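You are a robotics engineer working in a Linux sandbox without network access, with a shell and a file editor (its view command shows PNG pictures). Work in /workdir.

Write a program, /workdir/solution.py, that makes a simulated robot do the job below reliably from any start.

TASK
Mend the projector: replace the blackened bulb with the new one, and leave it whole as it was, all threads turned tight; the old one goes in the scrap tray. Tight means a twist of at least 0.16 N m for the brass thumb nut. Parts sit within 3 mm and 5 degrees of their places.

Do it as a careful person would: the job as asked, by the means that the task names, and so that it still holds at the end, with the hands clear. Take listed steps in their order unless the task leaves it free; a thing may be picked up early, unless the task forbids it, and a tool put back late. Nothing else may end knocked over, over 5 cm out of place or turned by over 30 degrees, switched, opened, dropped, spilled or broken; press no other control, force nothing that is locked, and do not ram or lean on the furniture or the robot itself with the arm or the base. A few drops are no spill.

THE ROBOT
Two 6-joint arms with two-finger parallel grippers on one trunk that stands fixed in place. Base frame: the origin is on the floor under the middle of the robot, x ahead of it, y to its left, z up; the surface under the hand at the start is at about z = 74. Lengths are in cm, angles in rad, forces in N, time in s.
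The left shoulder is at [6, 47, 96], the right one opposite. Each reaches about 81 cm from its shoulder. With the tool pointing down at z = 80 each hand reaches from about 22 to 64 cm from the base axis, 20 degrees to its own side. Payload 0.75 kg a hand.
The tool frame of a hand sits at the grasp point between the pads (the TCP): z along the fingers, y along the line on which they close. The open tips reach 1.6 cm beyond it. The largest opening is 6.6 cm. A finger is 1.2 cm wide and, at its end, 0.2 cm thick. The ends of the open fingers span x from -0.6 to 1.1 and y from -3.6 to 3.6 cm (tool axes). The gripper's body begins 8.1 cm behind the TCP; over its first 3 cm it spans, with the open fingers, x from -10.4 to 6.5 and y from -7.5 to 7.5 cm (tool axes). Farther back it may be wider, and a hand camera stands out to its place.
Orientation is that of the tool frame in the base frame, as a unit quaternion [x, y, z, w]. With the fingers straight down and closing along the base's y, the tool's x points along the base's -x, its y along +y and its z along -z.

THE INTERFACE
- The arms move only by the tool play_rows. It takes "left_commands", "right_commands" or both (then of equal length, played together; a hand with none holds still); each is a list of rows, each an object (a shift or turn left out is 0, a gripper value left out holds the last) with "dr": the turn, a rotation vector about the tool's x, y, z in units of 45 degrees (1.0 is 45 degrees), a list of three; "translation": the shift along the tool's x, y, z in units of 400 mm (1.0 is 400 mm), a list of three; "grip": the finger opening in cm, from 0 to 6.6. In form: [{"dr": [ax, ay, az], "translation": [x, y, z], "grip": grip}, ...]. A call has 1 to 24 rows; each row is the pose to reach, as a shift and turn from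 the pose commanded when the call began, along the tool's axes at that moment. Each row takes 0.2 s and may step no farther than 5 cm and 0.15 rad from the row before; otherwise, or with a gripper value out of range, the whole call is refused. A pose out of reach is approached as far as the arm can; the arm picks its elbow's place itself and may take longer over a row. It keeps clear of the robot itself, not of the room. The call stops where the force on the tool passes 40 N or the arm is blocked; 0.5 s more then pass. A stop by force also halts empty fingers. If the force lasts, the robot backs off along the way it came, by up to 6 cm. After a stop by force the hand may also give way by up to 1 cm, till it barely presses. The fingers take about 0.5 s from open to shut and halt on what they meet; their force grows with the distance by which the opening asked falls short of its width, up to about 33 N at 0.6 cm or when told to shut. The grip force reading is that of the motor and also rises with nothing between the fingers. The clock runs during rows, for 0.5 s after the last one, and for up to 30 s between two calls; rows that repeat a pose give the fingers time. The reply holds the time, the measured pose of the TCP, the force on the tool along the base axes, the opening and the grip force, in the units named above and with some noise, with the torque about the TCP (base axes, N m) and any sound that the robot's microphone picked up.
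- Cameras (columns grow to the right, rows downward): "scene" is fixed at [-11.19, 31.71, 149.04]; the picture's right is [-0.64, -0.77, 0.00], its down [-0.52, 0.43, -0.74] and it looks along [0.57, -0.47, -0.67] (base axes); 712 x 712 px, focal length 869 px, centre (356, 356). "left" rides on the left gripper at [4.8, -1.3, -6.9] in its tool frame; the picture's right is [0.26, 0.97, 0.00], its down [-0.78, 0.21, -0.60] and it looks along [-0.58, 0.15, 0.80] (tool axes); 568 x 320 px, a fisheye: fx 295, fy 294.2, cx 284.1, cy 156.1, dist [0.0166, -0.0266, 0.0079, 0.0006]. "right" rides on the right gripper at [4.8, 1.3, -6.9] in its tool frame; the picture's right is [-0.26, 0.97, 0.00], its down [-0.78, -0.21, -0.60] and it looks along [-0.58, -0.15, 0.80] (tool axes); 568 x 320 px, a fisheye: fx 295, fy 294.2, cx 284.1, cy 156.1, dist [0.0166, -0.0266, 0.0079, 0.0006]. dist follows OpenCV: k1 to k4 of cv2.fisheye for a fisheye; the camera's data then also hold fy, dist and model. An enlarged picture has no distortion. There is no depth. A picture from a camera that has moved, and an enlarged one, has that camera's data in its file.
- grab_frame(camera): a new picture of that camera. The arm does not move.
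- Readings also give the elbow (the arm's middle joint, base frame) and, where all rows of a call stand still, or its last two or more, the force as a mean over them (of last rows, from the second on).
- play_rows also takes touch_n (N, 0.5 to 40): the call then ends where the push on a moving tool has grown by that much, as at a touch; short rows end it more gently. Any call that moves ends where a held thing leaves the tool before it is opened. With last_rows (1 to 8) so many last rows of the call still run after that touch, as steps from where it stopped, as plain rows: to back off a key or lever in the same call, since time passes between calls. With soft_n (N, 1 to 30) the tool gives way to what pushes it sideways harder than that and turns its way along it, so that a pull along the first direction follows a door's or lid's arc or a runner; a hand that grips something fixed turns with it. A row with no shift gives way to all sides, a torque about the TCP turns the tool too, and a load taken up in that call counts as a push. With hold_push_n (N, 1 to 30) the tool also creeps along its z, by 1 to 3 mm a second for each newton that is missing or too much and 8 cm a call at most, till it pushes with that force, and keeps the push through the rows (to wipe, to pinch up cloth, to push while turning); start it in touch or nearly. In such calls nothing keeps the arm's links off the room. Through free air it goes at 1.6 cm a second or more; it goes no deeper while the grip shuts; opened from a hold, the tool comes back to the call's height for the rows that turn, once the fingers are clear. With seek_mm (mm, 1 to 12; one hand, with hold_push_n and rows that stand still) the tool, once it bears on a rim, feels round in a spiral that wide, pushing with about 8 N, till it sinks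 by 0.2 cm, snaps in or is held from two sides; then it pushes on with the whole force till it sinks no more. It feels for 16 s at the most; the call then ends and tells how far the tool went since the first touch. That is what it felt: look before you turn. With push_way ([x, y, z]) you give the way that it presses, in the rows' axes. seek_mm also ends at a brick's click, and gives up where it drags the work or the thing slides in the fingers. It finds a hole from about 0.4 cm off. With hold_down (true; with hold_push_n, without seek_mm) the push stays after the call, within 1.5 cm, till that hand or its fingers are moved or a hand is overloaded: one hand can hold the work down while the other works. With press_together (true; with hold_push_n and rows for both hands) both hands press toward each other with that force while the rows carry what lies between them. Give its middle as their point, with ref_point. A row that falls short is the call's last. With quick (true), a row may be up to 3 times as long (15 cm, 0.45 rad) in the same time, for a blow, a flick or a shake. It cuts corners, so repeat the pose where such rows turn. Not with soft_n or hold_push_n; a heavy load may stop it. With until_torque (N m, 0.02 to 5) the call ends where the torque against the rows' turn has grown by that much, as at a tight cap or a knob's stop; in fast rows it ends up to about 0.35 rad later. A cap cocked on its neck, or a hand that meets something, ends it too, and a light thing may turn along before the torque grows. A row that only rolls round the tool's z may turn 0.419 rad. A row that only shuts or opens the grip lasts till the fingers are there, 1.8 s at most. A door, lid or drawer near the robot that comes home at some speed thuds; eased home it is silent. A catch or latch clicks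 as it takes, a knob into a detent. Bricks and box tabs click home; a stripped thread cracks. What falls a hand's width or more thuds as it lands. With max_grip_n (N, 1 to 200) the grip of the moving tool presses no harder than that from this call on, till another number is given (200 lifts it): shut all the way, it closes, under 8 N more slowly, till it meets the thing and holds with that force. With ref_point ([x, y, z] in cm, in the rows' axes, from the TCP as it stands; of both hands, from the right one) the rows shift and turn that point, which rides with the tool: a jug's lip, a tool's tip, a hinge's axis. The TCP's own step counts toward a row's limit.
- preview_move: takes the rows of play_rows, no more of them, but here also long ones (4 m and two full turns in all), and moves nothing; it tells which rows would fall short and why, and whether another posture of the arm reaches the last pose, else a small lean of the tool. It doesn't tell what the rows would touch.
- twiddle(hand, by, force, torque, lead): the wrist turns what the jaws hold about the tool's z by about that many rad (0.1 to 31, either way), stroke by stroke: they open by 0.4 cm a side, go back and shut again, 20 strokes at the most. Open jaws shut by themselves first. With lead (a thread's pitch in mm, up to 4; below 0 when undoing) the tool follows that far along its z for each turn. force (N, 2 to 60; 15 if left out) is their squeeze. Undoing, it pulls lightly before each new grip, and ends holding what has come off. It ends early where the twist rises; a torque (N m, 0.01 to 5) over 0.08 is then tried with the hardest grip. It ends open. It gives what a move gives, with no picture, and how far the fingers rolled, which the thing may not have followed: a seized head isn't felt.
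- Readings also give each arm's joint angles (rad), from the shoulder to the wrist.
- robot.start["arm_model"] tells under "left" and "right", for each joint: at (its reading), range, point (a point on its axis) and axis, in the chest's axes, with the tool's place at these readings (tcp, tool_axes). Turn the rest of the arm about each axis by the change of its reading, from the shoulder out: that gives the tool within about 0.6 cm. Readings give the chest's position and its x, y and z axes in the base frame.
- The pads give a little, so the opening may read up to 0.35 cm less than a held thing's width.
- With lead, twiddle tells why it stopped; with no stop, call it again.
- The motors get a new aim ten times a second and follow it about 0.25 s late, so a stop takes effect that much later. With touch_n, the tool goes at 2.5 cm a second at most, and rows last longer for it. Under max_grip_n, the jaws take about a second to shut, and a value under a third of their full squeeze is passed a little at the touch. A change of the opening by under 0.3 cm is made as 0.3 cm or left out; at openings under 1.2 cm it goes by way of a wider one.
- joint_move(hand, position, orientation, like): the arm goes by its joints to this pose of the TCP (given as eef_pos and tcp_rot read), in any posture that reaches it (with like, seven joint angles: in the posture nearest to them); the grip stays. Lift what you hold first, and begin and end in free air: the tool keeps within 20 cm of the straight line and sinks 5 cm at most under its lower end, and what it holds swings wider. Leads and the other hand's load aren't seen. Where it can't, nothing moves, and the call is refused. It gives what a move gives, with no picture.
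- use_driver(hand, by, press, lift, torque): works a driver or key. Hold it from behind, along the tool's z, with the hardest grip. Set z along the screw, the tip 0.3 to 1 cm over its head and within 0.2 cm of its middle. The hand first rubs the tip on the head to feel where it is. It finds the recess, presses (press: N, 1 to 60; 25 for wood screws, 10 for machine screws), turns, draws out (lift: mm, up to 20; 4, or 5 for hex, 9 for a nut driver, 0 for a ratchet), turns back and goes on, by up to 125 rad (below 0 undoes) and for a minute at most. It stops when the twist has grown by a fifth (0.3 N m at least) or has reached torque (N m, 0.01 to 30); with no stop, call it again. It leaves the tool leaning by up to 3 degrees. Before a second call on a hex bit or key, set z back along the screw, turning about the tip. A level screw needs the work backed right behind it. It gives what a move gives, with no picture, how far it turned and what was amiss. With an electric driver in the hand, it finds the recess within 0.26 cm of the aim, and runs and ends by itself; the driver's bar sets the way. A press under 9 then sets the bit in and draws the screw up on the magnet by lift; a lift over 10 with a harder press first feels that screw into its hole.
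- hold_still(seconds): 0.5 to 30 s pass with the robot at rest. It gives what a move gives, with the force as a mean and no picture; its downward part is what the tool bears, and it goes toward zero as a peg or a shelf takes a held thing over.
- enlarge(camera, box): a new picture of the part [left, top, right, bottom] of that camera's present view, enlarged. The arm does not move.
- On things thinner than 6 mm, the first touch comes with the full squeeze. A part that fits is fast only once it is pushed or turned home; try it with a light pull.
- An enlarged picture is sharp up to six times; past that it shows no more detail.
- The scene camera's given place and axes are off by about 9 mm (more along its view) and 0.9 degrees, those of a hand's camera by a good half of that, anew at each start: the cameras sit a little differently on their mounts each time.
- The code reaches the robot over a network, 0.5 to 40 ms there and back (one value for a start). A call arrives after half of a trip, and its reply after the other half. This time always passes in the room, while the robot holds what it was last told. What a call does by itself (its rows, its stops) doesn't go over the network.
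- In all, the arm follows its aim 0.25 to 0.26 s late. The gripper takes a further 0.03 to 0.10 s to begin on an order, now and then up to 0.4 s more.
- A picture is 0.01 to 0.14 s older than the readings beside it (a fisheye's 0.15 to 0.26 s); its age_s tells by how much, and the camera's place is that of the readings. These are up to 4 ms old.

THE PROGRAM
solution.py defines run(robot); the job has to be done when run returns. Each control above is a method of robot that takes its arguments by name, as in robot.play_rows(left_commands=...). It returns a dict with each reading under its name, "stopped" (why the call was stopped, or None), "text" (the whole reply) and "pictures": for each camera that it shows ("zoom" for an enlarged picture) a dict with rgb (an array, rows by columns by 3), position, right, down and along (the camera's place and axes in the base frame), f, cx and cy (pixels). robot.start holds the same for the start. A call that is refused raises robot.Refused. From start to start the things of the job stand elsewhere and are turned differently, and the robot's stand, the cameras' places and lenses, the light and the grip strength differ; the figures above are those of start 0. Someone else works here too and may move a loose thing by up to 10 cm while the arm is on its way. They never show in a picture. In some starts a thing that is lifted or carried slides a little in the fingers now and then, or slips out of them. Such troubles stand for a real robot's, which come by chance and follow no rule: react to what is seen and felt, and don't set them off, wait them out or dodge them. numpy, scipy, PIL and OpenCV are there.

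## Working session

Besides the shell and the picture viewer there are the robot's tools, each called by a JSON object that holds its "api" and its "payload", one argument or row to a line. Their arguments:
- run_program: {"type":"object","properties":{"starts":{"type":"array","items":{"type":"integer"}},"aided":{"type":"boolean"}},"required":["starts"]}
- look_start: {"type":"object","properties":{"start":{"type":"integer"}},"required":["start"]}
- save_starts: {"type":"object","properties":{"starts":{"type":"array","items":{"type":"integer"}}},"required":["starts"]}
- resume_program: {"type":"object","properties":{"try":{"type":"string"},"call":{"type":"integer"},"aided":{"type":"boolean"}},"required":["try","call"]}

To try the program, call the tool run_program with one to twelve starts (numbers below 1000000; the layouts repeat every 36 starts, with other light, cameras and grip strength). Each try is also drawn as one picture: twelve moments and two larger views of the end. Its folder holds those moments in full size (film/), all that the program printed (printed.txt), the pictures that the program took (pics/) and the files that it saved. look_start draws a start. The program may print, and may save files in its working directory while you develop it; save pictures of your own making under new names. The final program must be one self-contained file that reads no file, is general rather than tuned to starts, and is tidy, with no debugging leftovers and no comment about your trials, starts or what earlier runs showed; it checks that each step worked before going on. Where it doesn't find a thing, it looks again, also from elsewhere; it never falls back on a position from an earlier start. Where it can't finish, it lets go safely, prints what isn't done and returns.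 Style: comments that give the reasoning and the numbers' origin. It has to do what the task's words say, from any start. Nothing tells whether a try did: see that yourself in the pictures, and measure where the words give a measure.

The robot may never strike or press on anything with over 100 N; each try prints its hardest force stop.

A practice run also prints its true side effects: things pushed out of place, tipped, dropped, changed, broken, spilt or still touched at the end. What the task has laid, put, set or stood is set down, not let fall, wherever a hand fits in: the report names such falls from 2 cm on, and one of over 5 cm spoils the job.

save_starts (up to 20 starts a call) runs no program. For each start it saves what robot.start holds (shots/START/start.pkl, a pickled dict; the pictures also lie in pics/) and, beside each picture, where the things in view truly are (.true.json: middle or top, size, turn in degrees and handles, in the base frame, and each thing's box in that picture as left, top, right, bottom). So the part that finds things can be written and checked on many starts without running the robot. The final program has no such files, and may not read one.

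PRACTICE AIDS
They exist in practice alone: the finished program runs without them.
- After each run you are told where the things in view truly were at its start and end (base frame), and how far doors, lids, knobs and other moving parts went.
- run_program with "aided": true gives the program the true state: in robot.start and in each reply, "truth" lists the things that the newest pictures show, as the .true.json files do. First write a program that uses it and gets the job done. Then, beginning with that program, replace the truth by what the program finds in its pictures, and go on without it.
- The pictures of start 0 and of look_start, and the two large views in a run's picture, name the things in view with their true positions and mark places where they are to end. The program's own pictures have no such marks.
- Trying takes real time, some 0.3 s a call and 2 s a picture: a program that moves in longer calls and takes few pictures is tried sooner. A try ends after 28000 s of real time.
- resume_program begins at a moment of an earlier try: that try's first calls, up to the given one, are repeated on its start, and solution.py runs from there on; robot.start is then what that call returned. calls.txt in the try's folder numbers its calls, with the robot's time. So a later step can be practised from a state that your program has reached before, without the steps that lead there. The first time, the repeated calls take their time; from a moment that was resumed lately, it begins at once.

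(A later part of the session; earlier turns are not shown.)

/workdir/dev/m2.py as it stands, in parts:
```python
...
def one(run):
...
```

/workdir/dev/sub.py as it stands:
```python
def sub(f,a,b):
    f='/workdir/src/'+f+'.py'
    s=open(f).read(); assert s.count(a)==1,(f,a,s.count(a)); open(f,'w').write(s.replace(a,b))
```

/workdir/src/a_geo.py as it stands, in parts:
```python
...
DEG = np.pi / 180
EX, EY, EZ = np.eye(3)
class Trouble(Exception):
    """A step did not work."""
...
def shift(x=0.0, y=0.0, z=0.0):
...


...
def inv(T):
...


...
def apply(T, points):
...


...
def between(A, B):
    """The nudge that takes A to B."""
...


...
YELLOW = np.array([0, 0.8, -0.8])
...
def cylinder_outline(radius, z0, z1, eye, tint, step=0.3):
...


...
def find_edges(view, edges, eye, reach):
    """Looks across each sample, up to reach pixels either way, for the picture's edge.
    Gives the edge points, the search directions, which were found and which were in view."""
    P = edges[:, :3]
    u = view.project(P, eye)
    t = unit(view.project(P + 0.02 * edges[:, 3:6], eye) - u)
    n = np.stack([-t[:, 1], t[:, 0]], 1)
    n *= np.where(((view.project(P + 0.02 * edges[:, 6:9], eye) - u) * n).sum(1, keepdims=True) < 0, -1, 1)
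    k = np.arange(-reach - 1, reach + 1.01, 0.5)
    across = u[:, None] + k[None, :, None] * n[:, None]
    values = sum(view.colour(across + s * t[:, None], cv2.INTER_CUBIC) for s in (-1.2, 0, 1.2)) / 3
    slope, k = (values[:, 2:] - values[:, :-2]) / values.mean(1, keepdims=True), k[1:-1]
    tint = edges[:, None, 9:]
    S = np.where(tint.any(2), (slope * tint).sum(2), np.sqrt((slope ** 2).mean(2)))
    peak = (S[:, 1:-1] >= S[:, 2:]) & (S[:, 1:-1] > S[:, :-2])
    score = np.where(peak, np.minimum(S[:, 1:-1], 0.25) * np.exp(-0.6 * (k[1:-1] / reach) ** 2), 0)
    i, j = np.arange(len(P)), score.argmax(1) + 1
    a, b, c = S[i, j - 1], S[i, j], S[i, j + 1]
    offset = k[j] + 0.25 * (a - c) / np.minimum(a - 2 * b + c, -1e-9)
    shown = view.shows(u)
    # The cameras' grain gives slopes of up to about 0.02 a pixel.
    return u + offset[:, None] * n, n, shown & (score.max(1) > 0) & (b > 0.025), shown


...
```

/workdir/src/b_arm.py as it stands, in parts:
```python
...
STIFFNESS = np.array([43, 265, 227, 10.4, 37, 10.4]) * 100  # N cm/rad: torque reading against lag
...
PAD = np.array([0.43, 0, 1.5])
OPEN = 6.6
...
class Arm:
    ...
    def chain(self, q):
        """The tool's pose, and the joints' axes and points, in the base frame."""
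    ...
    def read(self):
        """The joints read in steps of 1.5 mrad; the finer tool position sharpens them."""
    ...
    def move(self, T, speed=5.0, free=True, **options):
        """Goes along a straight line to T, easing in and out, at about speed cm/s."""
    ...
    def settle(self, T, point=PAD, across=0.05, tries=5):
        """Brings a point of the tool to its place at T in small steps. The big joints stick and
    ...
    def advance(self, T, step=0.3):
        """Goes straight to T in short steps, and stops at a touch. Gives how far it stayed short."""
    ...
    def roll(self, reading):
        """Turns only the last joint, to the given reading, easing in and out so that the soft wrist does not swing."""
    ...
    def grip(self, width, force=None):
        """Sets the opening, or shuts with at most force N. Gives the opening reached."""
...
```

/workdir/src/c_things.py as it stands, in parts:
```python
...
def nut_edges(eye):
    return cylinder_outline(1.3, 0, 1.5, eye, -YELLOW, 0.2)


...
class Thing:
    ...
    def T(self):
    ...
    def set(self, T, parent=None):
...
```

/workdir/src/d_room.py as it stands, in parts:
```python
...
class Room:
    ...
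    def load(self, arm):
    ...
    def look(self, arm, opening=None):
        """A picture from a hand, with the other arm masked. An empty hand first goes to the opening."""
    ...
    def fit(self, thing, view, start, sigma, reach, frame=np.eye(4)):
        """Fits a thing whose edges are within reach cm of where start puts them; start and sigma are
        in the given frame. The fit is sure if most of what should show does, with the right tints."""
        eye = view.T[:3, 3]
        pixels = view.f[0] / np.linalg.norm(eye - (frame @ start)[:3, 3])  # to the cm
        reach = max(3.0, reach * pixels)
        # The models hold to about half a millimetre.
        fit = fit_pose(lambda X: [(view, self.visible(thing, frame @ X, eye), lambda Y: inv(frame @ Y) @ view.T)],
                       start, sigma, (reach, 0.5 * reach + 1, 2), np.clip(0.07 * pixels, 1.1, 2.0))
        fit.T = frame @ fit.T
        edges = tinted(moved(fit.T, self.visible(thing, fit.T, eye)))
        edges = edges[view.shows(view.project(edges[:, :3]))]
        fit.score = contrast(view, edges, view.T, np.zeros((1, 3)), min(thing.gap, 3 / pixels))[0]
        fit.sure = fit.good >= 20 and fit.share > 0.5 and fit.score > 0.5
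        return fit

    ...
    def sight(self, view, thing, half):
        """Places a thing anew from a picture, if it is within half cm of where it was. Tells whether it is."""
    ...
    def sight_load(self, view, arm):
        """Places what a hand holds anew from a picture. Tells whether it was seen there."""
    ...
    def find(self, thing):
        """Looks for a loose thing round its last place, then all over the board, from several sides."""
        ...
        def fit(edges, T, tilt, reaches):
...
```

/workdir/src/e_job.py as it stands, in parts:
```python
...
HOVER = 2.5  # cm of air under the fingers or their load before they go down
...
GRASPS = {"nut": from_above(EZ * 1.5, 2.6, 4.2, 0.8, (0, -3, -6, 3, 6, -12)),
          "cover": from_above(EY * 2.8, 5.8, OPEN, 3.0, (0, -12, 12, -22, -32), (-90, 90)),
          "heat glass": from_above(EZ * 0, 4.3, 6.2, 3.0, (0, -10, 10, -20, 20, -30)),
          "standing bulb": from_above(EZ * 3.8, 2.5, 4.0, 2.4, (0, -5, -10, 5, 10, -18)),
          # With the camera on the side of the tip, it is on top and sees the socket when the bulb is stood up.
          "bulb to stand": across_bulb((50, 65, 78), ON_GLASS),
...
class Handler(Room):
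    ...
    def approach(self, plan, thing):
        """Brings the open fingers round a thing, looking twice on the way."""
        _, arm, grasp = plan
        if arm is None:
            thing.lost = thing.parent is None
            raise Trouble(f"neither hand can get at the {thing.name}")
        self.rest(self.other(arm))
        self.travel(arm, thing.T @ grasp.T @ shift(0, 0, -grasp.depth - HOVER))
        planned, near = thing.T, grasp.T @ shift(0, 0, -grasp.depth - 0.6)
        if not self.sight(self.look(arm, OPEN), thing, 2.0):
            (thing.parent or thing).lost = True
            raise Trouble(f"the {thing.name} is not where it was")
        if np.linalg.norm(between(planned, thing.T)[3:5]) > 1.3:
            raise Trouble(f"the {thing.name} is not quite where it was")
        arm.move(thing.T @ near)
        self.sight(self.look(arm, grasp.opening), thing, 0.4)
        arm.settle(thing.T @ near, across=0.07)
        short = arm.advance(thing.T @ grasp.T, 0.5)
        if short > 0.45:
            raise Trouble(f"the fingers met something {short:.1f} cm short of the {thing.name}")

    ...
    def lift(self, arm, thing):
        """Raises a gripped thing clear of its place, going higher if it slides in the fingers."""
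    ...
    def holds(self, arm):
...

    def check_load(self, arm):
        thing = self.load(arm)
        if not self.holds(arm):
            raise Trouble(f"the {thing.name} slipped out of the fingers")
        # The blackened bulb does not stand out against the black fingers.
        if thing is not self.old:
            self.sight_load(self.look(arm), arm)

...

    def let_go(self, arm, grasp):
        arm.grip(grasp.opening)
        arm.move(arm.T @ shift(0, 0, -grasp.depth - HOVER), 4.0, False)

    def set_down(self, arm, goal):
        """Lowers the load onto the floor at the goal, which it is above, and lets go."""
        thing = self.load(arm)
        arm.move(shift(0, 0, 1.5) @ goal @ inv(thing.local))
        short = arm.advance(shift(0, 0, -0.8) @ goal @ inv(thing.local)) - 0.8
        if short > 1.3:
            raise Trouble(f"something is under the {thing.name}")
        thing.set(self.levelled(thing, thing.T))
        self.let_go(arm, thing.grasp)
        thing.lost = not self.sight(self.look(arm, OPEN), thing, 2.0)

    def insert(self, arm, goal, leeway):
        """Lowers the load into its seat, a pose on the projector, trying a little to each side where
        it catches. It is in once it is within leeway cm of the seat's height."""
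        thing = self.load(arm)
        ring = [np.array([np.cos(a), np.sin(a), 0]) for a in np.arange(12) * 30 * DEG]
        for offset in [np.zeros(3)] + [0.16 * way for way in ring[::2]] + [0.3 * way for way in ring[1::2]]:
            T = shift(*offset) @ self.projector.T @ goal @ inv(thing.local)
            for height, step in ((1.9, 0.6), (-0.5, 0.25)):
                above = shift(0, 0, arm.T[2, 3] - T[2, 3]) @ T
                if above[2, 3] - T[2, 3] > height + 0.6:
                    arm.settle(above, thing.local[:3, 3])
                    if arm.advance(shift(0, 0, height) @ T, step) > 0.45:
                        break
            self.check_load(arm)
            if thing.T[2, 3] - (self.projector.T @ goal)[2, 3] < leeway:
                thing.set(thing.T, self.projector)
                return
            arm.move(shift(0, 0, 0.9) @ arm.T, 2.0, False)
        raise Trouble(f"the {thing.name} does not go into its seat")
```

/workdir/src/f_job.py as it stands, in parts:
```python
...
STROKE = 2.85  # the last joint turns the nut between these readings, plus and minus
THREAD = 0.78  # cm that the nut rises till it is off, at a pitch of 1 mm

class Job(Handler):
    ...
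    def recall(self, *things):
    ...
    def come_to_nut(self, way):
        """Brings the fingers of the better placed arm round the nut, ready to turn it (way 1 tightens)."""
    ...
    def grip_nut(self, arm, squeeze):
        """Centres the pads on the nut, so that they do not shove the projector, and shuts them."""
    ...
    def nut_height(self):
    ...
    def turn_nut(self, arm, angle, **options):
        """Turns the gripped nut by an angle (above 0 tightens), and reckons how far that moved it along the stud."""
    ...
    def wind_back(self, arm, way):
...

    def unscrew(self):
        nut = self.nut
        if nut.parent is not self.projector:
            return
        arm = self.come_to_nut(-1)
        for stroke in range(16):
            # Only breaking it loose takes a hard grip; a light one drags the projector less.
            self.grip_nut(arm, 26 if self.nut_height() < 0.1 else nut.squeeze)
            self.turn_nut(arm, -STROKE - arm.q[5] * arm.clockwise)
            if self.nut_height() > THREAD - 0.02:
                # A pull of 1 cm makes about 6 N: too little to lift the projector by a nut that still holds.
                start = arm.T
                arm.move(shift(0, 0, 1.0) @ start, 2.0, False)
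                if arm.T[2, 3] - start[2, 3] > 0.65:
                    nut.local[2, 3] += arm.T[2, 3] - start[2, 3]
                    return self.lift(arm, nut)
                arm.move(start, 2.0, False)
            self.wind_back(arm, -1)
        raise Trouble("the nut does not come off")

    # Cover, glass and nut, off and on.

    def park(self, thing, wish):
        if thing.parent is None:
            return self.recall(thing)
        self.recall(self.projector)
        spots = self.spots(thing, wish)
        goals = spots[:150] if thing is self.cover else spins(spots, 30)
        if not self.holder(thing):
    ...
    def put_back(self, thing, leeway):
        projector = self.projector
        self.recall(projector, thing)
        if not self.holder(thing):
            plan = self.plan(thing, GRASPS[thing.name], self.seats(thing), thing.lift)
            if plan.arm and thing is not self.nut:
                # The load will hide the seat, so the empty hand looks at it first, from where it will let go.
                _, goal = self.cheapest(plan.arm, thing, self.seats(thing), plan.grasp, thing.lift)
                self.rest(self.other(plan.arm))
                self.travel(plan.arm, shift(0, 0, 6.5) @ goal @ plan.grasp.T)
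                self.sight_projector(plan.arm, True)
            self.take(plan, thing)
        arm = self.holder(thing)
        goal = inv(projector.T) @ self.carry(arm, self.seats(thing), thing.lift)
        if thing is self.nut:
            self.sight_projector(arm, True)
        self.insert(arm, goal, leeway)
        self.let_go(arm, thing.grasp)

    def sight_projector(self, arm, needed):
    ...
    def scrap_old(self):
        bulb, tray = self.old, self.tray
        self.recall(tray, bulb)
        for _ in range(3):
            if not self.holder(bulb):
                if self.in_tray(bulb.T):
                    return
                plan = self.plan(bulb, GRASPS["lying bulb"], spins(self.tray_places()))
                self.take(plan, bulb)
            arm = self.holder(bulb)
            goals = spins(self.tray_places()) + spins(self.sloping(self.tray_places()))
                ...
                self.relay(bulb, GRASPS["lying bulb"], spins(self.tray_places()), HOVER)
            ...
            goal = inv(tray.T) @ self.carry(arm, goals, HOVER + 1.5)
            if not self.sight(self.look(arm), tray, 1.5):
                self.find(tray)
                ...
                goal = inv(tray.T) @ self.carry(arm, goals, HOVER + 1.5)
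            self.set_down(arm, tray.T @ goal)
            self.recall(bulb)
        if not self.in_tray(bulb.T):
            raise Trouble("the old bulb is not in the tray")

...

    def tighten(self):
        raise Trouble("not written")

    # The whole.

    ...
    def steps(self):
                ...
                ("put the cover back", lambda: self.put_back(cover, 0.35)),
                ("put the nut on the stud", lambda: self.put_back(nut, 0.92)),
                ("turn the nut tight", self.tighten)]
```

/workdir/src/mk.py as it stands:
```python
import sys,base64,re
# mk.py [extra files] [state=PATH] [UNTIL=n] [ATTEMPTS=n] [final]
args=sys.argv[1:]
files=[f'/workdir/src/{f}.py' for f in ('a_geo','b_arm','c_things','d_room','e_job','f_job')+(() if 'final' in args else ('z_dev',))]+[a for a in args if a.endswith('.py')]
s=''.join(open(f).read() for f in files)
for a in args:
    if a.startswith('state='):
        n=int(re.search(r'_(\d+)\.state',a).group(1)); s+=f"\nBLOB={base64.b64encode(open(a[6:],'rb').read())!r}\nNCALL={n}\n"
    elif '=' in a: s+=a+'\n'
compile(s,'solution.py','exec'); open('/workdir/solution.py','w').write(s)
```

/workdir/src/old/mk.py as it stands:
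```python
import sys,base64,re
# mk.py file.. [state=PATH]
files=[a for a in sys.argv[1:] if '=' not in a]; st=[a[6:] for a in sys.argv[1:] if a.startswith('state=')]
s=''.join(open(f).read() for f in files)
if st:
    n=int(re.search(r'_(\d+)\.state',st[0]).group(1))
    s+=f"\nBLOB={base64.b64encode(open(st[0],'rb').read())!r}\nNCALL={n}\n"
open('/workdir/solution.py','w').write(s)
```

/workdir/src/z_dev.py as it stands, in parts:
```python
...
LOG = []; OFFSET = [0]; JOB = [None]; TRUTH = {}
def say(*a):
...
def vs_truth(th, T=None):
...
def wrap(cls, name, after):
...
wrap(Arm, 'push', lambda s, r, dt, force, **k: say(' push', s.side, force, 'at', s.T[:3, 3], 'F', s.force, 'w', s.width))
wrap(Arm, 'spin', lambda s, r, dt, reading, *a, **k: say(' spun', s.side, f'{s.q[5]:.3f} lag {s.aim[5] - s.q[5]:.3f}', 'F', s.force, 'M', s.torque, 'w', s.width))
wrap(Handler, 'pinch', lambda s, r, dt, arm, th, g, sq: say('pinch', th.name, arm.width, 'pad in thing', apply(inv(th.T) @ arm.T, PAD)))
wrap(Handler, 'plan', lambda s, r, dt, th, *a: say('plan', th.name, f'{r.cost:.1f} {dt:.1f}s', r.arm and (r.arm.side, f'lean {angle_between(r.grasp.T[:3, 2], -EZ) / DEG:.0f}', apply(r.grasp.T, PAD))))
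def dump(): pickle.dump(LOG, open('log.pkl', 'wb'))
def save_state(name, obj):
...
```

```bash
cd /workdir && cat > /tmp/e5.py <<'E'
exec(open('dev/sub.py').read())
sub('a_geo','''    S = np.where(tint.any(2), (slope * tint).sum(2), np.sqrt((slope ** 2).mean(2)))''','''    # An edge of another tint counts half: light and background can hide the right one.
    S = np.maximum((slope * tint).sum(2), np.where(tint.any(2), 0.5, 1) * np.sqrt((slope ** 2).mean(2)))''')
sub('d_room','fit.share > 0.5 and fit.score > 0.5','fit.share > 0.55 and fit.score > 0.38')
sub('c_things','cylinder_outline(1.3, 0, 1.5, eye, -YELLOW, 0.2)','cylinder_outline(1.27, 0, 1.5, eye, -YELLOW, 0.2)')
sub('e_job','''    def let_go(self, arm, grasp):
        arm.grip(grasp.opening)
        arm.move(arm.T @ shift(0, 0, -grasp.depth - HOVER), 4.0, False)
''','''    def let_go(self, arm, grasp, way=None):
        """Opens the hand and takes it away, back along its fingers if no other way is given."""
        arm.grip(grasp.opening)
        way = -arm.T[:3, 2] if way is None else way
        arm.move(shift(*way * (grasp.depth + HOVER)) @ arm.T, 4.0, False)
''')
sub('e_job','''        self.let_go(arm, thing.grasp)
        thing.lost''','''        self.let_go(arm, thing.grasp, EZ)
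        thing.lost''')
sub('e_job','''        if not self.sight(self.look(arm, OPEN), thing, 2.0):
            (thing.parent or thing).lost = True
            raise Trouble(f"the {thing.name} is not where it was")
        if np.linalg.norm(between(planned, thing.T)[3:5]) > 1.3:
            raise Trouble(f"the {thing.name} is not quite where it was")
''','''        view = self.look(arm, OPEN)
        if not self.sight(view, thing, 2.0):
            (thing.parent or thing).lost = True
            raise Trouble(f"the {thing.name} is not where it was")
        if np.linalg.norm(between(planned, thing.T)[3:5]) > 1.3:
            raise Trouble(f"the {thing.name} is not quite where it was")
''')
old=open('src/e_job.py').read(); a=old.index('    def insert(self')
new='''    def insert(self, arm, goal, leeway):
        """Lowers the load into its seat, a pose on the projector, trying a little to each side where
        it catches. It is in once it is within leeway cm of the seat's height."""
        thing = self.load(arm)

        def aim(offset, height):
            return shift(*offset + EZ * height) @ self.projector.T @ goal @ inv(thing.local)

        def height():
            return thing.T[2, 3] - (self.projector.T @ goal)[2, 3]

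        ring = [np.array([np.cos(a), np.sin(a), 0]) for a in np.arange(12) * 30 * DEG]
        for offset in [np.zeros(3)] * 2 + [0.13 * way for way in ring[::2]] + [0.26 * way for way in ring[1::2]]:
            # All the close fits begin within 1.5 cm of the seat.
            if height() > 2.5:
                arm.settle(aim(offset, height()), thing.local[:3, 3])
                arm.advance(aim(offset, 1.9), 0.6)
            if height() < 2.5:
                # Nut and bulb leave their seats in view, so one picture shows how far they are off.
                if thing in (self.nut, self.new):
                    self.sight(self.check_load(arm), self.projector, 0.3)
                arm.settle(aim(offset, 1.9), thing.local[:3, 3])
                arm.advance(aim(offset, -0.5), 0.25)
            self.check_load(arm)
            if height() < leeway:
                thing.set(thing.T, self.projector)
                return
            arm.move(aim(offset, max(1.9, height() + 0.9)), 2.0, False)
        raise Trouble(f"the {thing.name} does not go into its seat")
'''
open('src/e_job.py','w').write(old[:a]+new)
sub('e_job','''        # The blackened bulb does not stand out against the black fingers.
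        if thing is not self.old:
            self.sight_load(self.look(arm), arm)''','''        view = self.look(arm)
        # The blackened bulb does not stand out against the black fingers.
        if thing is not self.old:
            self.sight_load(view, arm)
        return view''')
sub('e_job','''    def check_load(self, arm):
''','''    def check_load(self, arm):
        """Makes sure of how the hand holds its load. Gives the picture that showed it."""
''')
sub('f_job','THREAD = 0.78  # cm that the nut rises till it is off, at a pitch of 1 mm','''THREAD = 0.58  # cm that the nut rises till it is off, at a pitch of 1 mm
TIGHT = 0.28  # N m: the 0.16 asked for, up to 0.06 of friction in the joint, and as much again to spare''')
old=open('src/f_job.py').read(); a=old.index('    def unscrew(self'); b=old.index('    # Cover, glass and nut')
new='''    def comes_off(self, arm):
        """Pulls at the gripped nut. 1.1 cm make about 7 N: too little to lift the projector by a nut that holds."""
        start = arm.T
        arm.move(shift(0, 0, 1.1) @ start, 2.0, False)
        rise = arm.T[2, 3] - start[2, 3]
        if rise < 0.55:
            arm.move(start, 2.0, False)
            return False
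        self.nut.local[2, 3] += rise
        return True

    def unscrew(self):
        nut = self.nut
        if nut.parent is not self.projector:
            return
        arm = self.come_to_nut(-1)
        for stroke in range(14):
            # Only breaking it loose takes a hard grip; a light one drags the projector less.
            self.grip_nut(arm, 26 if self.nut_height() < 0.1 else nut.squeeze)
            # A nut that is off its thread can jam on the stud, so near the end it is tried every third of a stroke.
            near = stroke > 4 or self.nut_height() > THREAD - 0.15
            for reading in np.linspace(STROKE, -STROKE, 4 if near else 2)[1:]:
                self.turn_nut(arm, reading - arm.q[5] * arm.clockwise)
                if near and self.comes_off(arm):
                    return self.lift(arm, nut)
            self.wind_back(arm, -1)
        raise Trouble("the nut does not come off")

    def twist(self, arm):
        """The torque against tightening, in N m."""
        return -arm.torque @ arm.chain(arm.q)[0][:3, 2]

    def wrench(self, arm):
        """Turns the nut on with a hard grip, in steps so small that even a rigid stop could not
        raise the twist much past TIGHT. Tells whether it got there."""
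        arm.grip(0, 26)
        start = arm.q[5]
        while self.twist(arm) < TIGHT:
            if (arm.q[5] - start) * arm.clockwise > 0.35:
                return False
            arm.roll(arm.aim[5] + arm.clockwise * (TIGHT + 0.04 - self.twist(arm)) * 100 / STIFFNESS[5])
        return True

    def tighten(self):
        arm = self.come_to_nut(1)
        for _ in range(12):
            # With so light a grip the pads slip before the thread can come to harm.
            self.grip_nut(arm, 8)
            stopped = self.turn_nut(arm, STROKE - 0.3 - arm.q[5] * arm.clockwise, step=0.1, until_torque=0.1)
            if stopped and self.wrench(arm):
                arm.roll(arm.q[5])
                return self.let_go(arm, GRASPS["nut"][0])
            self.wind_back(arm, 1)
        raise Trouble("the nut does not get tight")

'''
open('src/f_job.py','w').write(old[:a]+new+old[b:])
sub('f_job','''    def tighten(self):
        raise Trouble("not written")

''','')
sub('f_job','self.put_back(nut, 0.92)','self.put_back(nut, 0.8)')
sub('f_job','''            if not self.sight(self.look(arm), tray, 1.5):''','''            if not self.sight(self.look(arm), tray, 0.6):''')
sub('f_job','''            self.set_down(arm, tray.T @ goal)
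            self.recall(bulb)
''','''            self.set_down(arm, tray.T @ goal)
            self.find(tray)
            self.find(bulb)
''')
sub('f_job','''        if thing is self.nut:
            self.sight_projector(arm, True)
''','''        if thing is self.nut:
            self.sight_projector(arm, True)
''')
s=open('src/z_dev.py').read()
s=s.replace("def dump():","""wrap(Job, 'comes_off', lambda s, r, dt, arm: say(' pull', r, [round(float(e[2]['est'][arm.side]['T'][2, 3]), 2) for e in LOG[-3:]], vs_truth(s.nut)))
wrap(Arm, 'roll', lambda s, r, dt, reading: s.width < 3 and say(' roll', f'{s.q[5]:.3f} lag {s.aim[5] - s.q[5]:.3f} twist {JOB[0].twist(s):.3f}', 'w', s.width, vs_truth(JOB[0].nut)[:30], TRUTH.get('projector', [{}])[0].get('yaw')))
def dump():""").replace("f'{s.q[5]:.3f} lag {s.aim[5] - s.q[5]:.3f}', 'F', s.force, 'M', s.torque, 'w', s.width))","f'{s.q[5]:.3f} lag {s.aim[5] - s.q[5]:.3f} twist {JOB[0].twist(s):.3f}', 'F', s.force, 'w', s.width, 'pad', apply(inv(JOB[0].nut.T) @ s.T, PAD), vs_truth(JOB[0].nut)[:34]))")
open('src/z_dev.py','w').write(s)
E
python3 /tmp/e5.py; export OMP_NUM_THREADS=1 OPENBLAS_NUM_THREADS=1 TOP=1; python3 dev/m2.py nut load '01[67]*'; python3 dev/m2.py nut match '01[67]*'; python3 src/mk.py; grep -n "view = self.look(arm, OPEN)" -A3 src/e_job.py
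```

```text
16:6 183  True 23/34 0.55 [-0.17  0.09 -0.16]
24 ok 24 median share 0.91 mean [-0.07  0.02 -0.15] sd [0.15 0.13 0.12] max [0.54 0.55 0.41]
17:1 179  True 38/51 0.84 [-0.   -0.26  0.04]
9 ok 9 median share 0.88 mean [-0.07 -0.01  0.03] sd [0.22 0.19 0.04] max [0.53 0.45 0.09]
146:        view = self.look(arm, OPEN)
147-        if not self.sight(view, thing, 2.0):
148-            (thing.parent or thing).lost = True
149-            raise Trouble(f"the {thing.name} is not where it was")
```

```bash
cd /workdir && sed -i 's/self.put_back(nut, 0.8)/self.put_back(nut, 0.62)/' src/f_job.py && python3 src/mk.py
```

```text
(no output)
```

{"api": "run_program", "payload": {
  "starts": [3,4,0,2,7,20],
  "aided": true
}}

```text
start 3: the program ran to its end; ended at 963 s after 536 calls; force stops 0; side effects: none; picture: runs/018_start3/film.png
truly, at the start (base frame, cm): louvred cover middle [41.7, 17.9, 84.3], turned -90.0 degrees; new bulb middle [47.6, 5.0, 76.3], turned 10.0 degrees; brass thumb nut middle [41.7, 15.1, 89.9], turned -90.0 degrees; scrap tray top [41.7, -2.8, 75.4], turned -90.0 degrees; scrap tray middle [41.7, -2.8, 76.1], turned -90.0 degrees; projector middle [41.7, 24.9, 82.6], turned -90.0 degrees; short lap board middle [41.7, 23.5, 75.4], turned -90.0 degrees
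truly, at the end (base frame, cm): green heat glass middle [35.2, 45.1, 79.3], turned -29.0 degrees; louvred cover middle [44.8, 48.1, 79.9], turned 90.0 degrees; new bulb middle [41.7, 19.5, 84.1], turned 97.0 degrees; brass thumb nut middle [35.1, 51.1, 75.7], turned 98.0 degrees; blackened bulb middle [41.1, -3.2, 76.7], turned -92.0 degrees; scrap tray top [41.7, -2.8, 75.4], turned -90.0 degrees; projector middle [41.7, 24.9, 82.6], turned -90.0 degrees; short lap board middle [41.7, 23.5, 75.4], turned -90.0 degrees; scrap tray middle [41.7, -2.8, 76.1], turned -90.0 degrees; projector leaflet middle [74.8, 15.7, 87.3], turned -99.0 degrees
trouble unscrew the nut the left arm was stopped in row 7 (left hand): the held thing left the tool; the commanded pose is now the measured one
trouble press the new bulb home the new bulb did not click
trouble press the new bulb home the new bulb did not click
trouble press the new bulb home the new bulb did not click

start 4: the program ran to its end; ended at 357 s after 166 calls; force stops 0; side effects: cover nut is still touched; picture: runs/018_start4/film.png
truly, at the start (base frame, cm): louvred cover middle [41.7, 2.9, 84.3], turned -90.0 degrees; new bulb middle [34.5, -9.2, 76.3], turned -111.0 degrees; brass thumb nut middle [41.7, 0.1, 89.9], turned -90.0 degrees; scrap tray top [41.7, -17.8, 75.4], turned -90.0 degrees; projector middle [41.7, 9.9, 82.6], turned -90.0 degrees; scrap tray middle [41.7, -17.8, 76.1], turned -90.0 degrees; short lap board middle [41.7, 8.5, 75.4], turned -90.0 degrees; projector leaflet middle [65.0, -1.9, 87.3], turned -90.0 degrees
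truly, at the end (base frame, cm): louvred cover middle [41.7, 2.9, 84.3], turned -90.0 degrees; new bulb middle [34.5, -9.2, 76.3], turned -111.0 degrees; brass thumb nut middle [41.7, 0.1, 92.2], turned 78.0 degrees; scrap tray top [41.7, -17.8, 75.4], turned -90.0 degrees; projector middle [41.6, 9.9, 82.6], turned -90.0 degrees; short lap board middle [41.7, 8.5, 75.4], turned -90.0 degrees; projector leaflet middle [65.0, -1.9, 87.3], turned -90.0 degrees; scrap tray middle [41.7, -17.8, 76.1], turned -90.0 degrees
trouble unscrew the nut the left arm was stopped in row 6 (left hand): the held thing left the tool; the commanded pose is now the measured one
trouble unscrew the nut the right arm fell short of [-0.3 -0.6 95.4]
trouble unscrew the nut the right arm cannot reach [ 0.3 -0.1 95.3]

start 0: the program ran to its end; ended at 959 s after 528 calls; force stops 0; side effects: none; picture: runs/018_start0/film.png
truly, at the start (base frame, cm): louvred cover middle [36.7, 7.9, 84.3], turned -90.0 degrees; new bulb middle [32.1, -2.3, 76.3], turned -43.0 degrees; brass thumb nut middle [36.7, 5.1, 89.9], turned -90.0 degrees; scrap tray top [36.7, -12.8, 75.4], turned -90.0 degrees; projector middle [36.7, 14.9, 82.6], turned -90.0 degrees; scrap tray middle [36.7, -12.8, 76.1], turned -90.0 degrees; short lap board middle [36.7, 13.5, 75.4], turned -90.0 degrees; projector leaflet middle [69.8, 3.4, 87.3], turned -78.0 degrees
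truly, at the end (base frame, cm): new bulb middle [36.7, 9.5, 84.1], turned -38.0 degrees; blackened bulb middle [36.5, -12.8, 76.7], turned 70.0 degrees; scrap tray top [36.7, -12.8, 75.4], turned -90.0 degrees; projector middle [36.7, 14.9, 82.6], turned -90.0 degrees; short lap board middle [36.7, 13.5, 75.4], turned -90.0 degrees; scrap tray middle [36.7, -12.8, 76.1], turned -90.0 degrees; projector leaflet middle [69.8, 3.4, 87.3], turned -78.0 degrees
trouble unscrew the nut the left arm was stopped in row 7 (left hand): the held thing left the tool; the commanded pose is now the measured one
trouble unscrew the nut the left arm was stopped in row 4 (left hand): the held thing left the tool; the commanded pose is now the measured one
trouble press the new bulb home the new bulb did not click
trouble press the new bulb home the new bulb did not click
trouble press the new bulb home the new bulb did not click

start 2: the program ran to its end; ended at 395 s after 183 calls; force stops 2, the hardest at 42 N; side effects: projector body was pushed out of place; lamp cover is still touched; cover nut is still touched; picture: runs/018_start2/film.png
truly, at the start (base frame, cm): louvred cover middle [36.7, 7.9, 84.3], turned -90.0 degrees; new bulb middle [38.4, -0.2, 76.2], turned -92.0 degrees; brass thumb nut middle [36.7, 5.1, 89.9], turned -90.0 degrees; scrap tray top [38.5, -11.4, 75.4], turned -91.0 degrees; projector middle [36.7, 14.9, 82.6], turned -90.0 degrees; short lap board middle [36.7, 13.5, 75.4], turned -90.0 degrees; scrap tray middle [38.5, -11.4, 76.1], turned -91.0 degrees; projector leaflet middle [62.2, 16.2, 87.3], turned -78.0 degrees
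truly, at the end (base frame, cm): louvred cover middle [39.8, 39.6, 85.8], turned -4.0 degrees; new bulb middle [38.5, -0.2, 76.3], turned -92.0 degrees; brass thumb nut middle [41.9, 39.5, 91.7], turned -73.0 degrees; scrap tray top [38.6, -11.2, 75.4], turned -91.0 degrees; projector middle [33.0, 40.4, 82.8], turned -6.0 degrees; short lap board middle [36.8, 13.7, 75.4], turned -90.0 degrees; projector leaflet middle [64.0, 16.2, 87.3], turned -82.0 degrees
trouble unscrew the nut the left arm was stopped in row 5 (left hand): the held thing left the tool; the commanded pose is now the measured one
trouble set the cover aside the left arm was stopped in row 10 (left hand): the force on the tool passed its limit at 40 N (the readings are from after the stop); the commanded pose is now the measured one
trouble set the cover aside something is under the cover
trouble set the cover aside the left arm was stopped in row 2 (left hand): the force on the tool passed its limit at 42 N (the readings are from after the stop); the commanded pose is now the measured one

start 7: the program ran to its end; ended at 541 s after 242 calls; force stops 0; side effects: none; picture: runs/018_start7/film.png
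truly, at the start (base frame, cm): louvred cover middle [41.7, 7.9, 84.3], turned -90.0 degrees; new bulb middle [49.7, -5.0, 76.2], turned -55.0 degrees; brass thumb nut middle [41.7, 5.1, 89.9], turned -90.0 degrees; scrap tray top [34.1, -9.9, 75.4], turned 174.0 degrees; projector middle [41.7, 14.9, 82.6], turned -90.0 degrees; scrap tray middle [34.1, -9.9, 76.1], turned 174.0 degrees; short lap board middle [41.7, 13.5, 75.4], turned -90.0 degrees; projector leaflet middle [68.4, 20.3, 87.3], turned -83.0 degrees
truly, at the end (base frame, cm): louvred cover middle [41.7, 7.8, 84.3], turned -90.0 degrees; new bulb middle [49.7, -5.1, 76.2], turned -55.0 degrees; brass thumb nut middle [41.7, 5.0, 90.5], turned -92.0 degrees; scrap tray top [34.2, -10.0, 75.4], turned 174.0 degrees; projector middle [41.7, 14.8, 82.6], turned -90.0 degrees; short lap board middle [41.7, 13.4, 75.4], turned -90.0 degrees
trouble unscrew the nut the left arm was stopped in row 7 (left hand): the held thing left the tool; the commanded pose is now the measured one
trouble unscrew the nut the left arm was stopped in row 4 (left hand): the held thing left the tool; the commanded pose is now the measured one
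trouble set the nut aside the nut is nowhere to be seen
trouble set the nut aside the nut is nowhere to be seen
trouble set the nut aside the nut is nowhere to be seen

start 20: the program ran to its end; ended at 944 s after 501 calls; force stops 0; side effects: none; picture: runs/018_start20/film.png
truly, at the start (base frame, cm): louvred cover middle [36.7, 17.9, 84.3], turned -90.0 degrees; new bulb middle [47.2, 8.9, 76.0], turned -35.0 degrees; brass thumb nut middle [36.7, 15.1, 89.9], turned -90.0 degrees; scrap tray top [39.4, -3.8, 75.4], turned -84.0 degrees; scrap tray middle [39.4, -3.8, 76.1], turned -84.0 degrees; projector middle [36.7, 24.9, 82.6], turned -90.0 degrees; projector leaflet middle [60.1, 34.2, 87.3], turned -84.0 degrees; short lap board middle [36.7, 23.5, 75.4], turned -90.0 degrees
truly, at the end (base frame, cm): green heat glass middle [30.4, 45.0, 79.3], turned -30.0 degrees; louvred cover middle [39.8, 48.0, 79.9], turned -90.0 degrees; new bulb middle [36.7, 19.5, 84.1], turned -82.0 degrees; brass thumb nut middle [30.5, 51.1, 75.7], turned 154.0 degrees; blackened bulb middle [38.8, -3.7, 76.7], turned -95.0 degrees; scrap tray top [39.4, -3.8, 75.4], turned -84.0 degrees; projector middle [36.7, 24.9, 82.6], turned -90.0 degrees; short lap board middle [36.7, 23.5, 75.4], turned -90.0 degrees; projector leaflet middle [60.1, 34.2, 87.3], turned -84.0 degrees; scrap tray middle [39.4, -3.8, 76.1], turned -84.0 degrees
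trouble unscrew the nut the left arm was stopped in row 5 (left hand): the held thing left the tool; the commanded pose is now the measured one
trouble press the new bulb home the new bulb did not click
trouble press the new bulb home the new bulb did not click
trouble press the new bulb home the new bulb did not click
```

```bash
cd /workdir && for s in 3 2; do sed -n '/===== 2/,/===== 4/p' runs/018_start$s/trace.txt | grep "pull\|STOP\|pinch\|load\|spun\|====" | cut -c1-150 | tail -n +9 | head -17; echo; done; sed -n '/===== 8/,$p' runs/018_start3/trace.txt | grep -v "travel\|plan\|seated" | cut -c1-160 | sed -n '14,42p'
```

```text
[116 253s]  spun left 2.847 lag 0.004 twist -0.066 F [-1.2  2.2  2.7] w 2.54 pad [ 0.04 -0.03  0.67] TRUE [ 0.   0.  90.3] y131 t0 err 
[124 267s] pinch nut 2.55 pad in thing [0.02 0.05 0.67]
[126 277s]  spun left 2.844 lag 0.007 twist -0.022 F [-0.8  0.6  2.2] w 2.55 pad [0.   0.06 0.67] TRUE [ 0.   0.  90.4] y96 t0 err [
[133 289s] pinch nut 2.55 pad in thing [0.01 0.03 0.62]
[134 293s]  spun left -0.955 lag 0.006 twist -0.059 F [ 3.9 -1.8  1.2] w 2.55 pad [ 0.02 -0.02  0.64] TRUE [ 0.   0.  90.4] y-156 t0 err
[136 296s]  pull False [91.68, 92.0, 91.99] TRUE [ 0.   0.  90.4] y-156 t0 err [ 0.02 -0.01 -0.09]
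[137 300s]  spun left 0.948 lag 0.003 twist -0.029 F [ 2.2 -2.5  3.5] w 2.56 pad [-0.08 -0.    0.91] TRUE [ 0.   0.  90.5] y-48 t0 err 
[139 304s]  pull False [91.97, 92.4, 92.33] TRUE [ 0.   0.  90.5] y-48 t0 err [ 0.02 -0.01 -0.16]
[140 308s]  spun left 2.850 lag 0.001 twist -0.039 F [-0.4  0.6  0.9] w 2.55 pad [ 0.08 -0.14  1.25] TRUE [ 0.   0.  90.5] y61 t0 err [
[141 311s] STOP play_rows stopped in row 7 (left hand): the held thing left the tool; the commanded pose is now the measured one
[161 346s] pinch nut 2.55 pad in thing [-0.05  0.03  0.77]
[163 356s]  spun left 2.854 lag -0.003 twist 0.010 F [ 1.8 -1.4 -0.9] w 2.51 pad [-0.04  0.02  0.81] TRUE [ 0.   0.  90.6] y20 t1 err [
[170 368s] pinch nut 2.52 pad in thing [ 0.12 -0.02  0.71]
[171 372s]  spun left -0.946 lag 0.000 twist -0.002 F [-2.9  3.1  0.7] w 2.52 pad [0.04 0.14 0.72] TRUE [ 0.  -0.1 90.6] y128 t1 err 
[172 374s]  pull True [91.93, 91.94, 93.35] TRUE [ 0.  -0.1 91.9] y128 t1 err [ 0.02  0.06 -0.  ]
[174 376s]  load nut OK 28 32 0.83 d [0.04 0.   0.03] [-0.02  0.64  0.  ] w 2.52 TRUE [-0.1  0.  94.3] y128 t1 err [ 0.09  0.07 -0.07]
[174 376s] ===== 3 set the nut aside

[96 212s]  spun left 2.843 lag 0.010 twist -0.046 F [-1.5  3.8  5.6] w 2.48 pad [-0.01  0.14  0.5 ] TRUE [ 0.   0.  90.3] y125 t0 err 
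[104 226s] pinch nut 2.54 pad in thing [0.02 0.02 0.77]
[106 237s]  spun left 2.850 lag 0.003 twist -0.047 F [ 1.  -0.8  1. ] w 2.52 pad [ 0.02 -0.04  0.65] TRUE [ 0.   0.  90.4] y91 t0 err [
[113 250s] pinch nut 2.54 pad in thing [ 0.04 -0.02  0.53]
[114 253s]  spun left -0.962 lag 0.011 twist -0.050 F [-0.2  0.3  0.1] w 2.54 pad [-0.    0.07  0.57] TRUE [ 0.   0.  90.4] y-161 t0 err
[115 256s]  pull True [91.63, 91.67, 92.37] TRUE [ 0.   0.  90.4] y-161 t0 err [ 0.06 -0.01  0.67]
[116 258s] STOP play_rows stopped in row 5 (left hand): the held thing left the tool; the commanded pose is now the measured one
[120 263s] ===== 3 set the nut aside
[141 319s] ===== 4 set the cover aside

[368 730s]  load new bulb OK 43 57 0.58 d [ 0.06 -0.01 -0.08] [-0.04  0.74 -0.57] w 2.37 TRUE [-13.5  -2.4  77.6] y134 t90 err [ 0.05 -0.    0.02]
[372 742s]  load new bulb OK 49 57 0.27 d [ 0.07  0.   -0.14] [-0.02  0.19 -0.25] w 2.37 TRUE [ 0.   4.2 87. ] y101 t1 err [0.09 0.09 0.26]
[373 742s]  match projector OK 45 61 0.86 d [ 0.03  0.04 -0.  ] [ 0.01  0.   -3.62] TRUE [ 0.   9.8 82.6] y-90 t0 err [0.61 0.03 0.  ]
[379 750s]  advance left [-0.73  4.39 86.05] short 0.07 F [-0.8  1.9  2.2] err [ 0.05 -0.29  0.07]
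[380 750s]  load new bulb OK 45 57 0.30 d [ 0.04 -0.01 -0.05] [-0.01  0.34 -0.08] w 2.37 TRUE [ 0.3  4.  85.8] y97 t1 err [0.05 0.05 0.32]
[380 750s]  match projector OK 40 60 0.69 d [ 0.05 -0.08  0.02] [-0.01  0.03  0.32] TRUE [ 0.   9.8 82.6] y-90 t0 err [ 0.61 -0.04  0.02]
[388 760s]  advance left [-0.66  4.3  83.62] short 2.18 F [-1.6  3.6  8.8] err [ 0.1  -0.21  2.18]
[389 760s]  load new bulb OK 46 57 0.33 d [ 0.  0. -0.] [-0.    0.02 -0.03] w 2.37 TRUE [ 0.5  4.  85.5] y98 t1 err [-0.03  0.05  0.32]
[394 767s]  advance left [-0.66  4.3  86.02] short -0.04 F [-0.9  1.9  3.3] err [ 0.05 -0.03 -0.04]
[395 767s]  load new bulb OK 47 57 0.27 d [-0.03  0.01  0.03] [ 0.   -0.31  0.04] w 2.37 TRUE [ 0.4  4.2 85.7] y98 t2 err [0.04 0.03 0.25]
[395 767s]  match projector OK 39 62 0.53 d [ 0.16 -0.1   0.01] [ 0.06 -0.11  2.15] TRUE [ 0.   9.8 82.6] y-90 t0 err [ 0.4  -0.14  0.02]
[400 775s]  advance left [-0.68  4.16 83.63] short 2.15 F [-3.4  3.4 10. ] err [ 0.16 -0.13  2.16]
[401 775s]  load new bulb OK 47 57 0.34 d [0.   0.   0.01] [0.   0.1  0.02] w 2.37 TRUE [ 0.5  4.  85.5] y100 t0 err [0.03 0.02 0.28]
[405 781s]  advance left [-0.56  4.17 86.04] short 0.04 F [-1.4  3.   2.8] err [ 0.05 -0.03  0.04]
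[406 781s]  load new bulb OK 45 57 0.27 d [-0.01  0.01  0.01] [ 0.01 -0.12  0.07] w 2.37 TRUE [ 0.5  4.1 85.8] y100 t1 err [0.05 0.03 0.24]
[406 781s]  match projector OK 39 57 0.74 d [-0.2   0.13 -0.01] [-0.05  0.06 -2.61] TRUE [ 0.   9.8 82.6] y-90 t0 err [ 0.66 -0.02 -0.02]
[414 792s]  advance left [-0.56  4.35 83.62] short 2.16 F [-0.6  1.3  8.3] err [ 0.09 -0.14  2.16]
[415 792s]  load new bulb OK 45 57 0.30 d [ 0.  0. -0.] [ 0.01 -0.03  0.07] w 2.37 TRUE [ 0.5  4.1 85.5] y98 t0 err [0.09 0.05 0.27]
[420 799s]  advance left [-0.62  4.46 86.02] short 0.07 F [-1.6  2.1  2.9] err [ 0.04 -0.1   0.07]
[421 799s]  load new bulb OK 46 57 0.29 d [-0. -0. -0.] [-0.   -0.02 -0.04] w 2.37 TRUE [ 0.4  4.2 85.8] y97 t1 err [0.08 0.1  0.25]
[421 799s]  match projector OK 43 61 0.77 d [-0.02  0.05 -0.  ] [-0.06  0.03 -0.44] TRUE [ 0.   9.8 82.6] y-90 t0 err [ 0.71  0.03 -0.01]
[425 805s]  advance left [-0.61  4.52 83.63] short 2.16 F [-0.8  1.3  6.8] err [ 0.06 -0.07  2.16]
[426 805s]  load new bulb OK 45 57 0.29 d [ 0.    0.   -0.01] [-0.   -0.01 -0.05] w 2.37 TRUE [ 0.4  4.3 85.5] y97 t1 err [0.1  0.08 0.27]
[433 815s]  advance left [-0.73  4.52 86.03] short 0.09 F [-2.   2.3  3.3] err [ 0.01 -0.08  0.11]
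[434 815s]  load new bulb OK 45 57 0.28 d [-0.    0.    0.01] [0.01 0.03 0.08] w 2.37 TRUE [ 0.3  4.3 85.8] y97 t1 err [0.04 0.07 0.3 ]
[434 815s]  match projector OK 50 62 0.69 d [ 0.04 -0.06  0.01] [ 0.01 -0.01  0.88] TRUE [ 0.   9.8 82.6] y-90 t0 err [ 0.6  -0.03  0.02]
[444 827s]  advance left [-0.77  4.44 83.65] short 0.84 F [-7.3  3.7  9.1] err [-0.12 -0.04  0.84]
[445 827s]  load new bulb OK 36 47 0.42 d [ 0.03 -0.    0.03] [-0.02  0.63 -0.29] w 2.37 TRUE [ 0.1  4.3 84.2] y98 t1 err [0.11 0.06 0.29]
[447 830s] ===== 9 press the new bulb home
```

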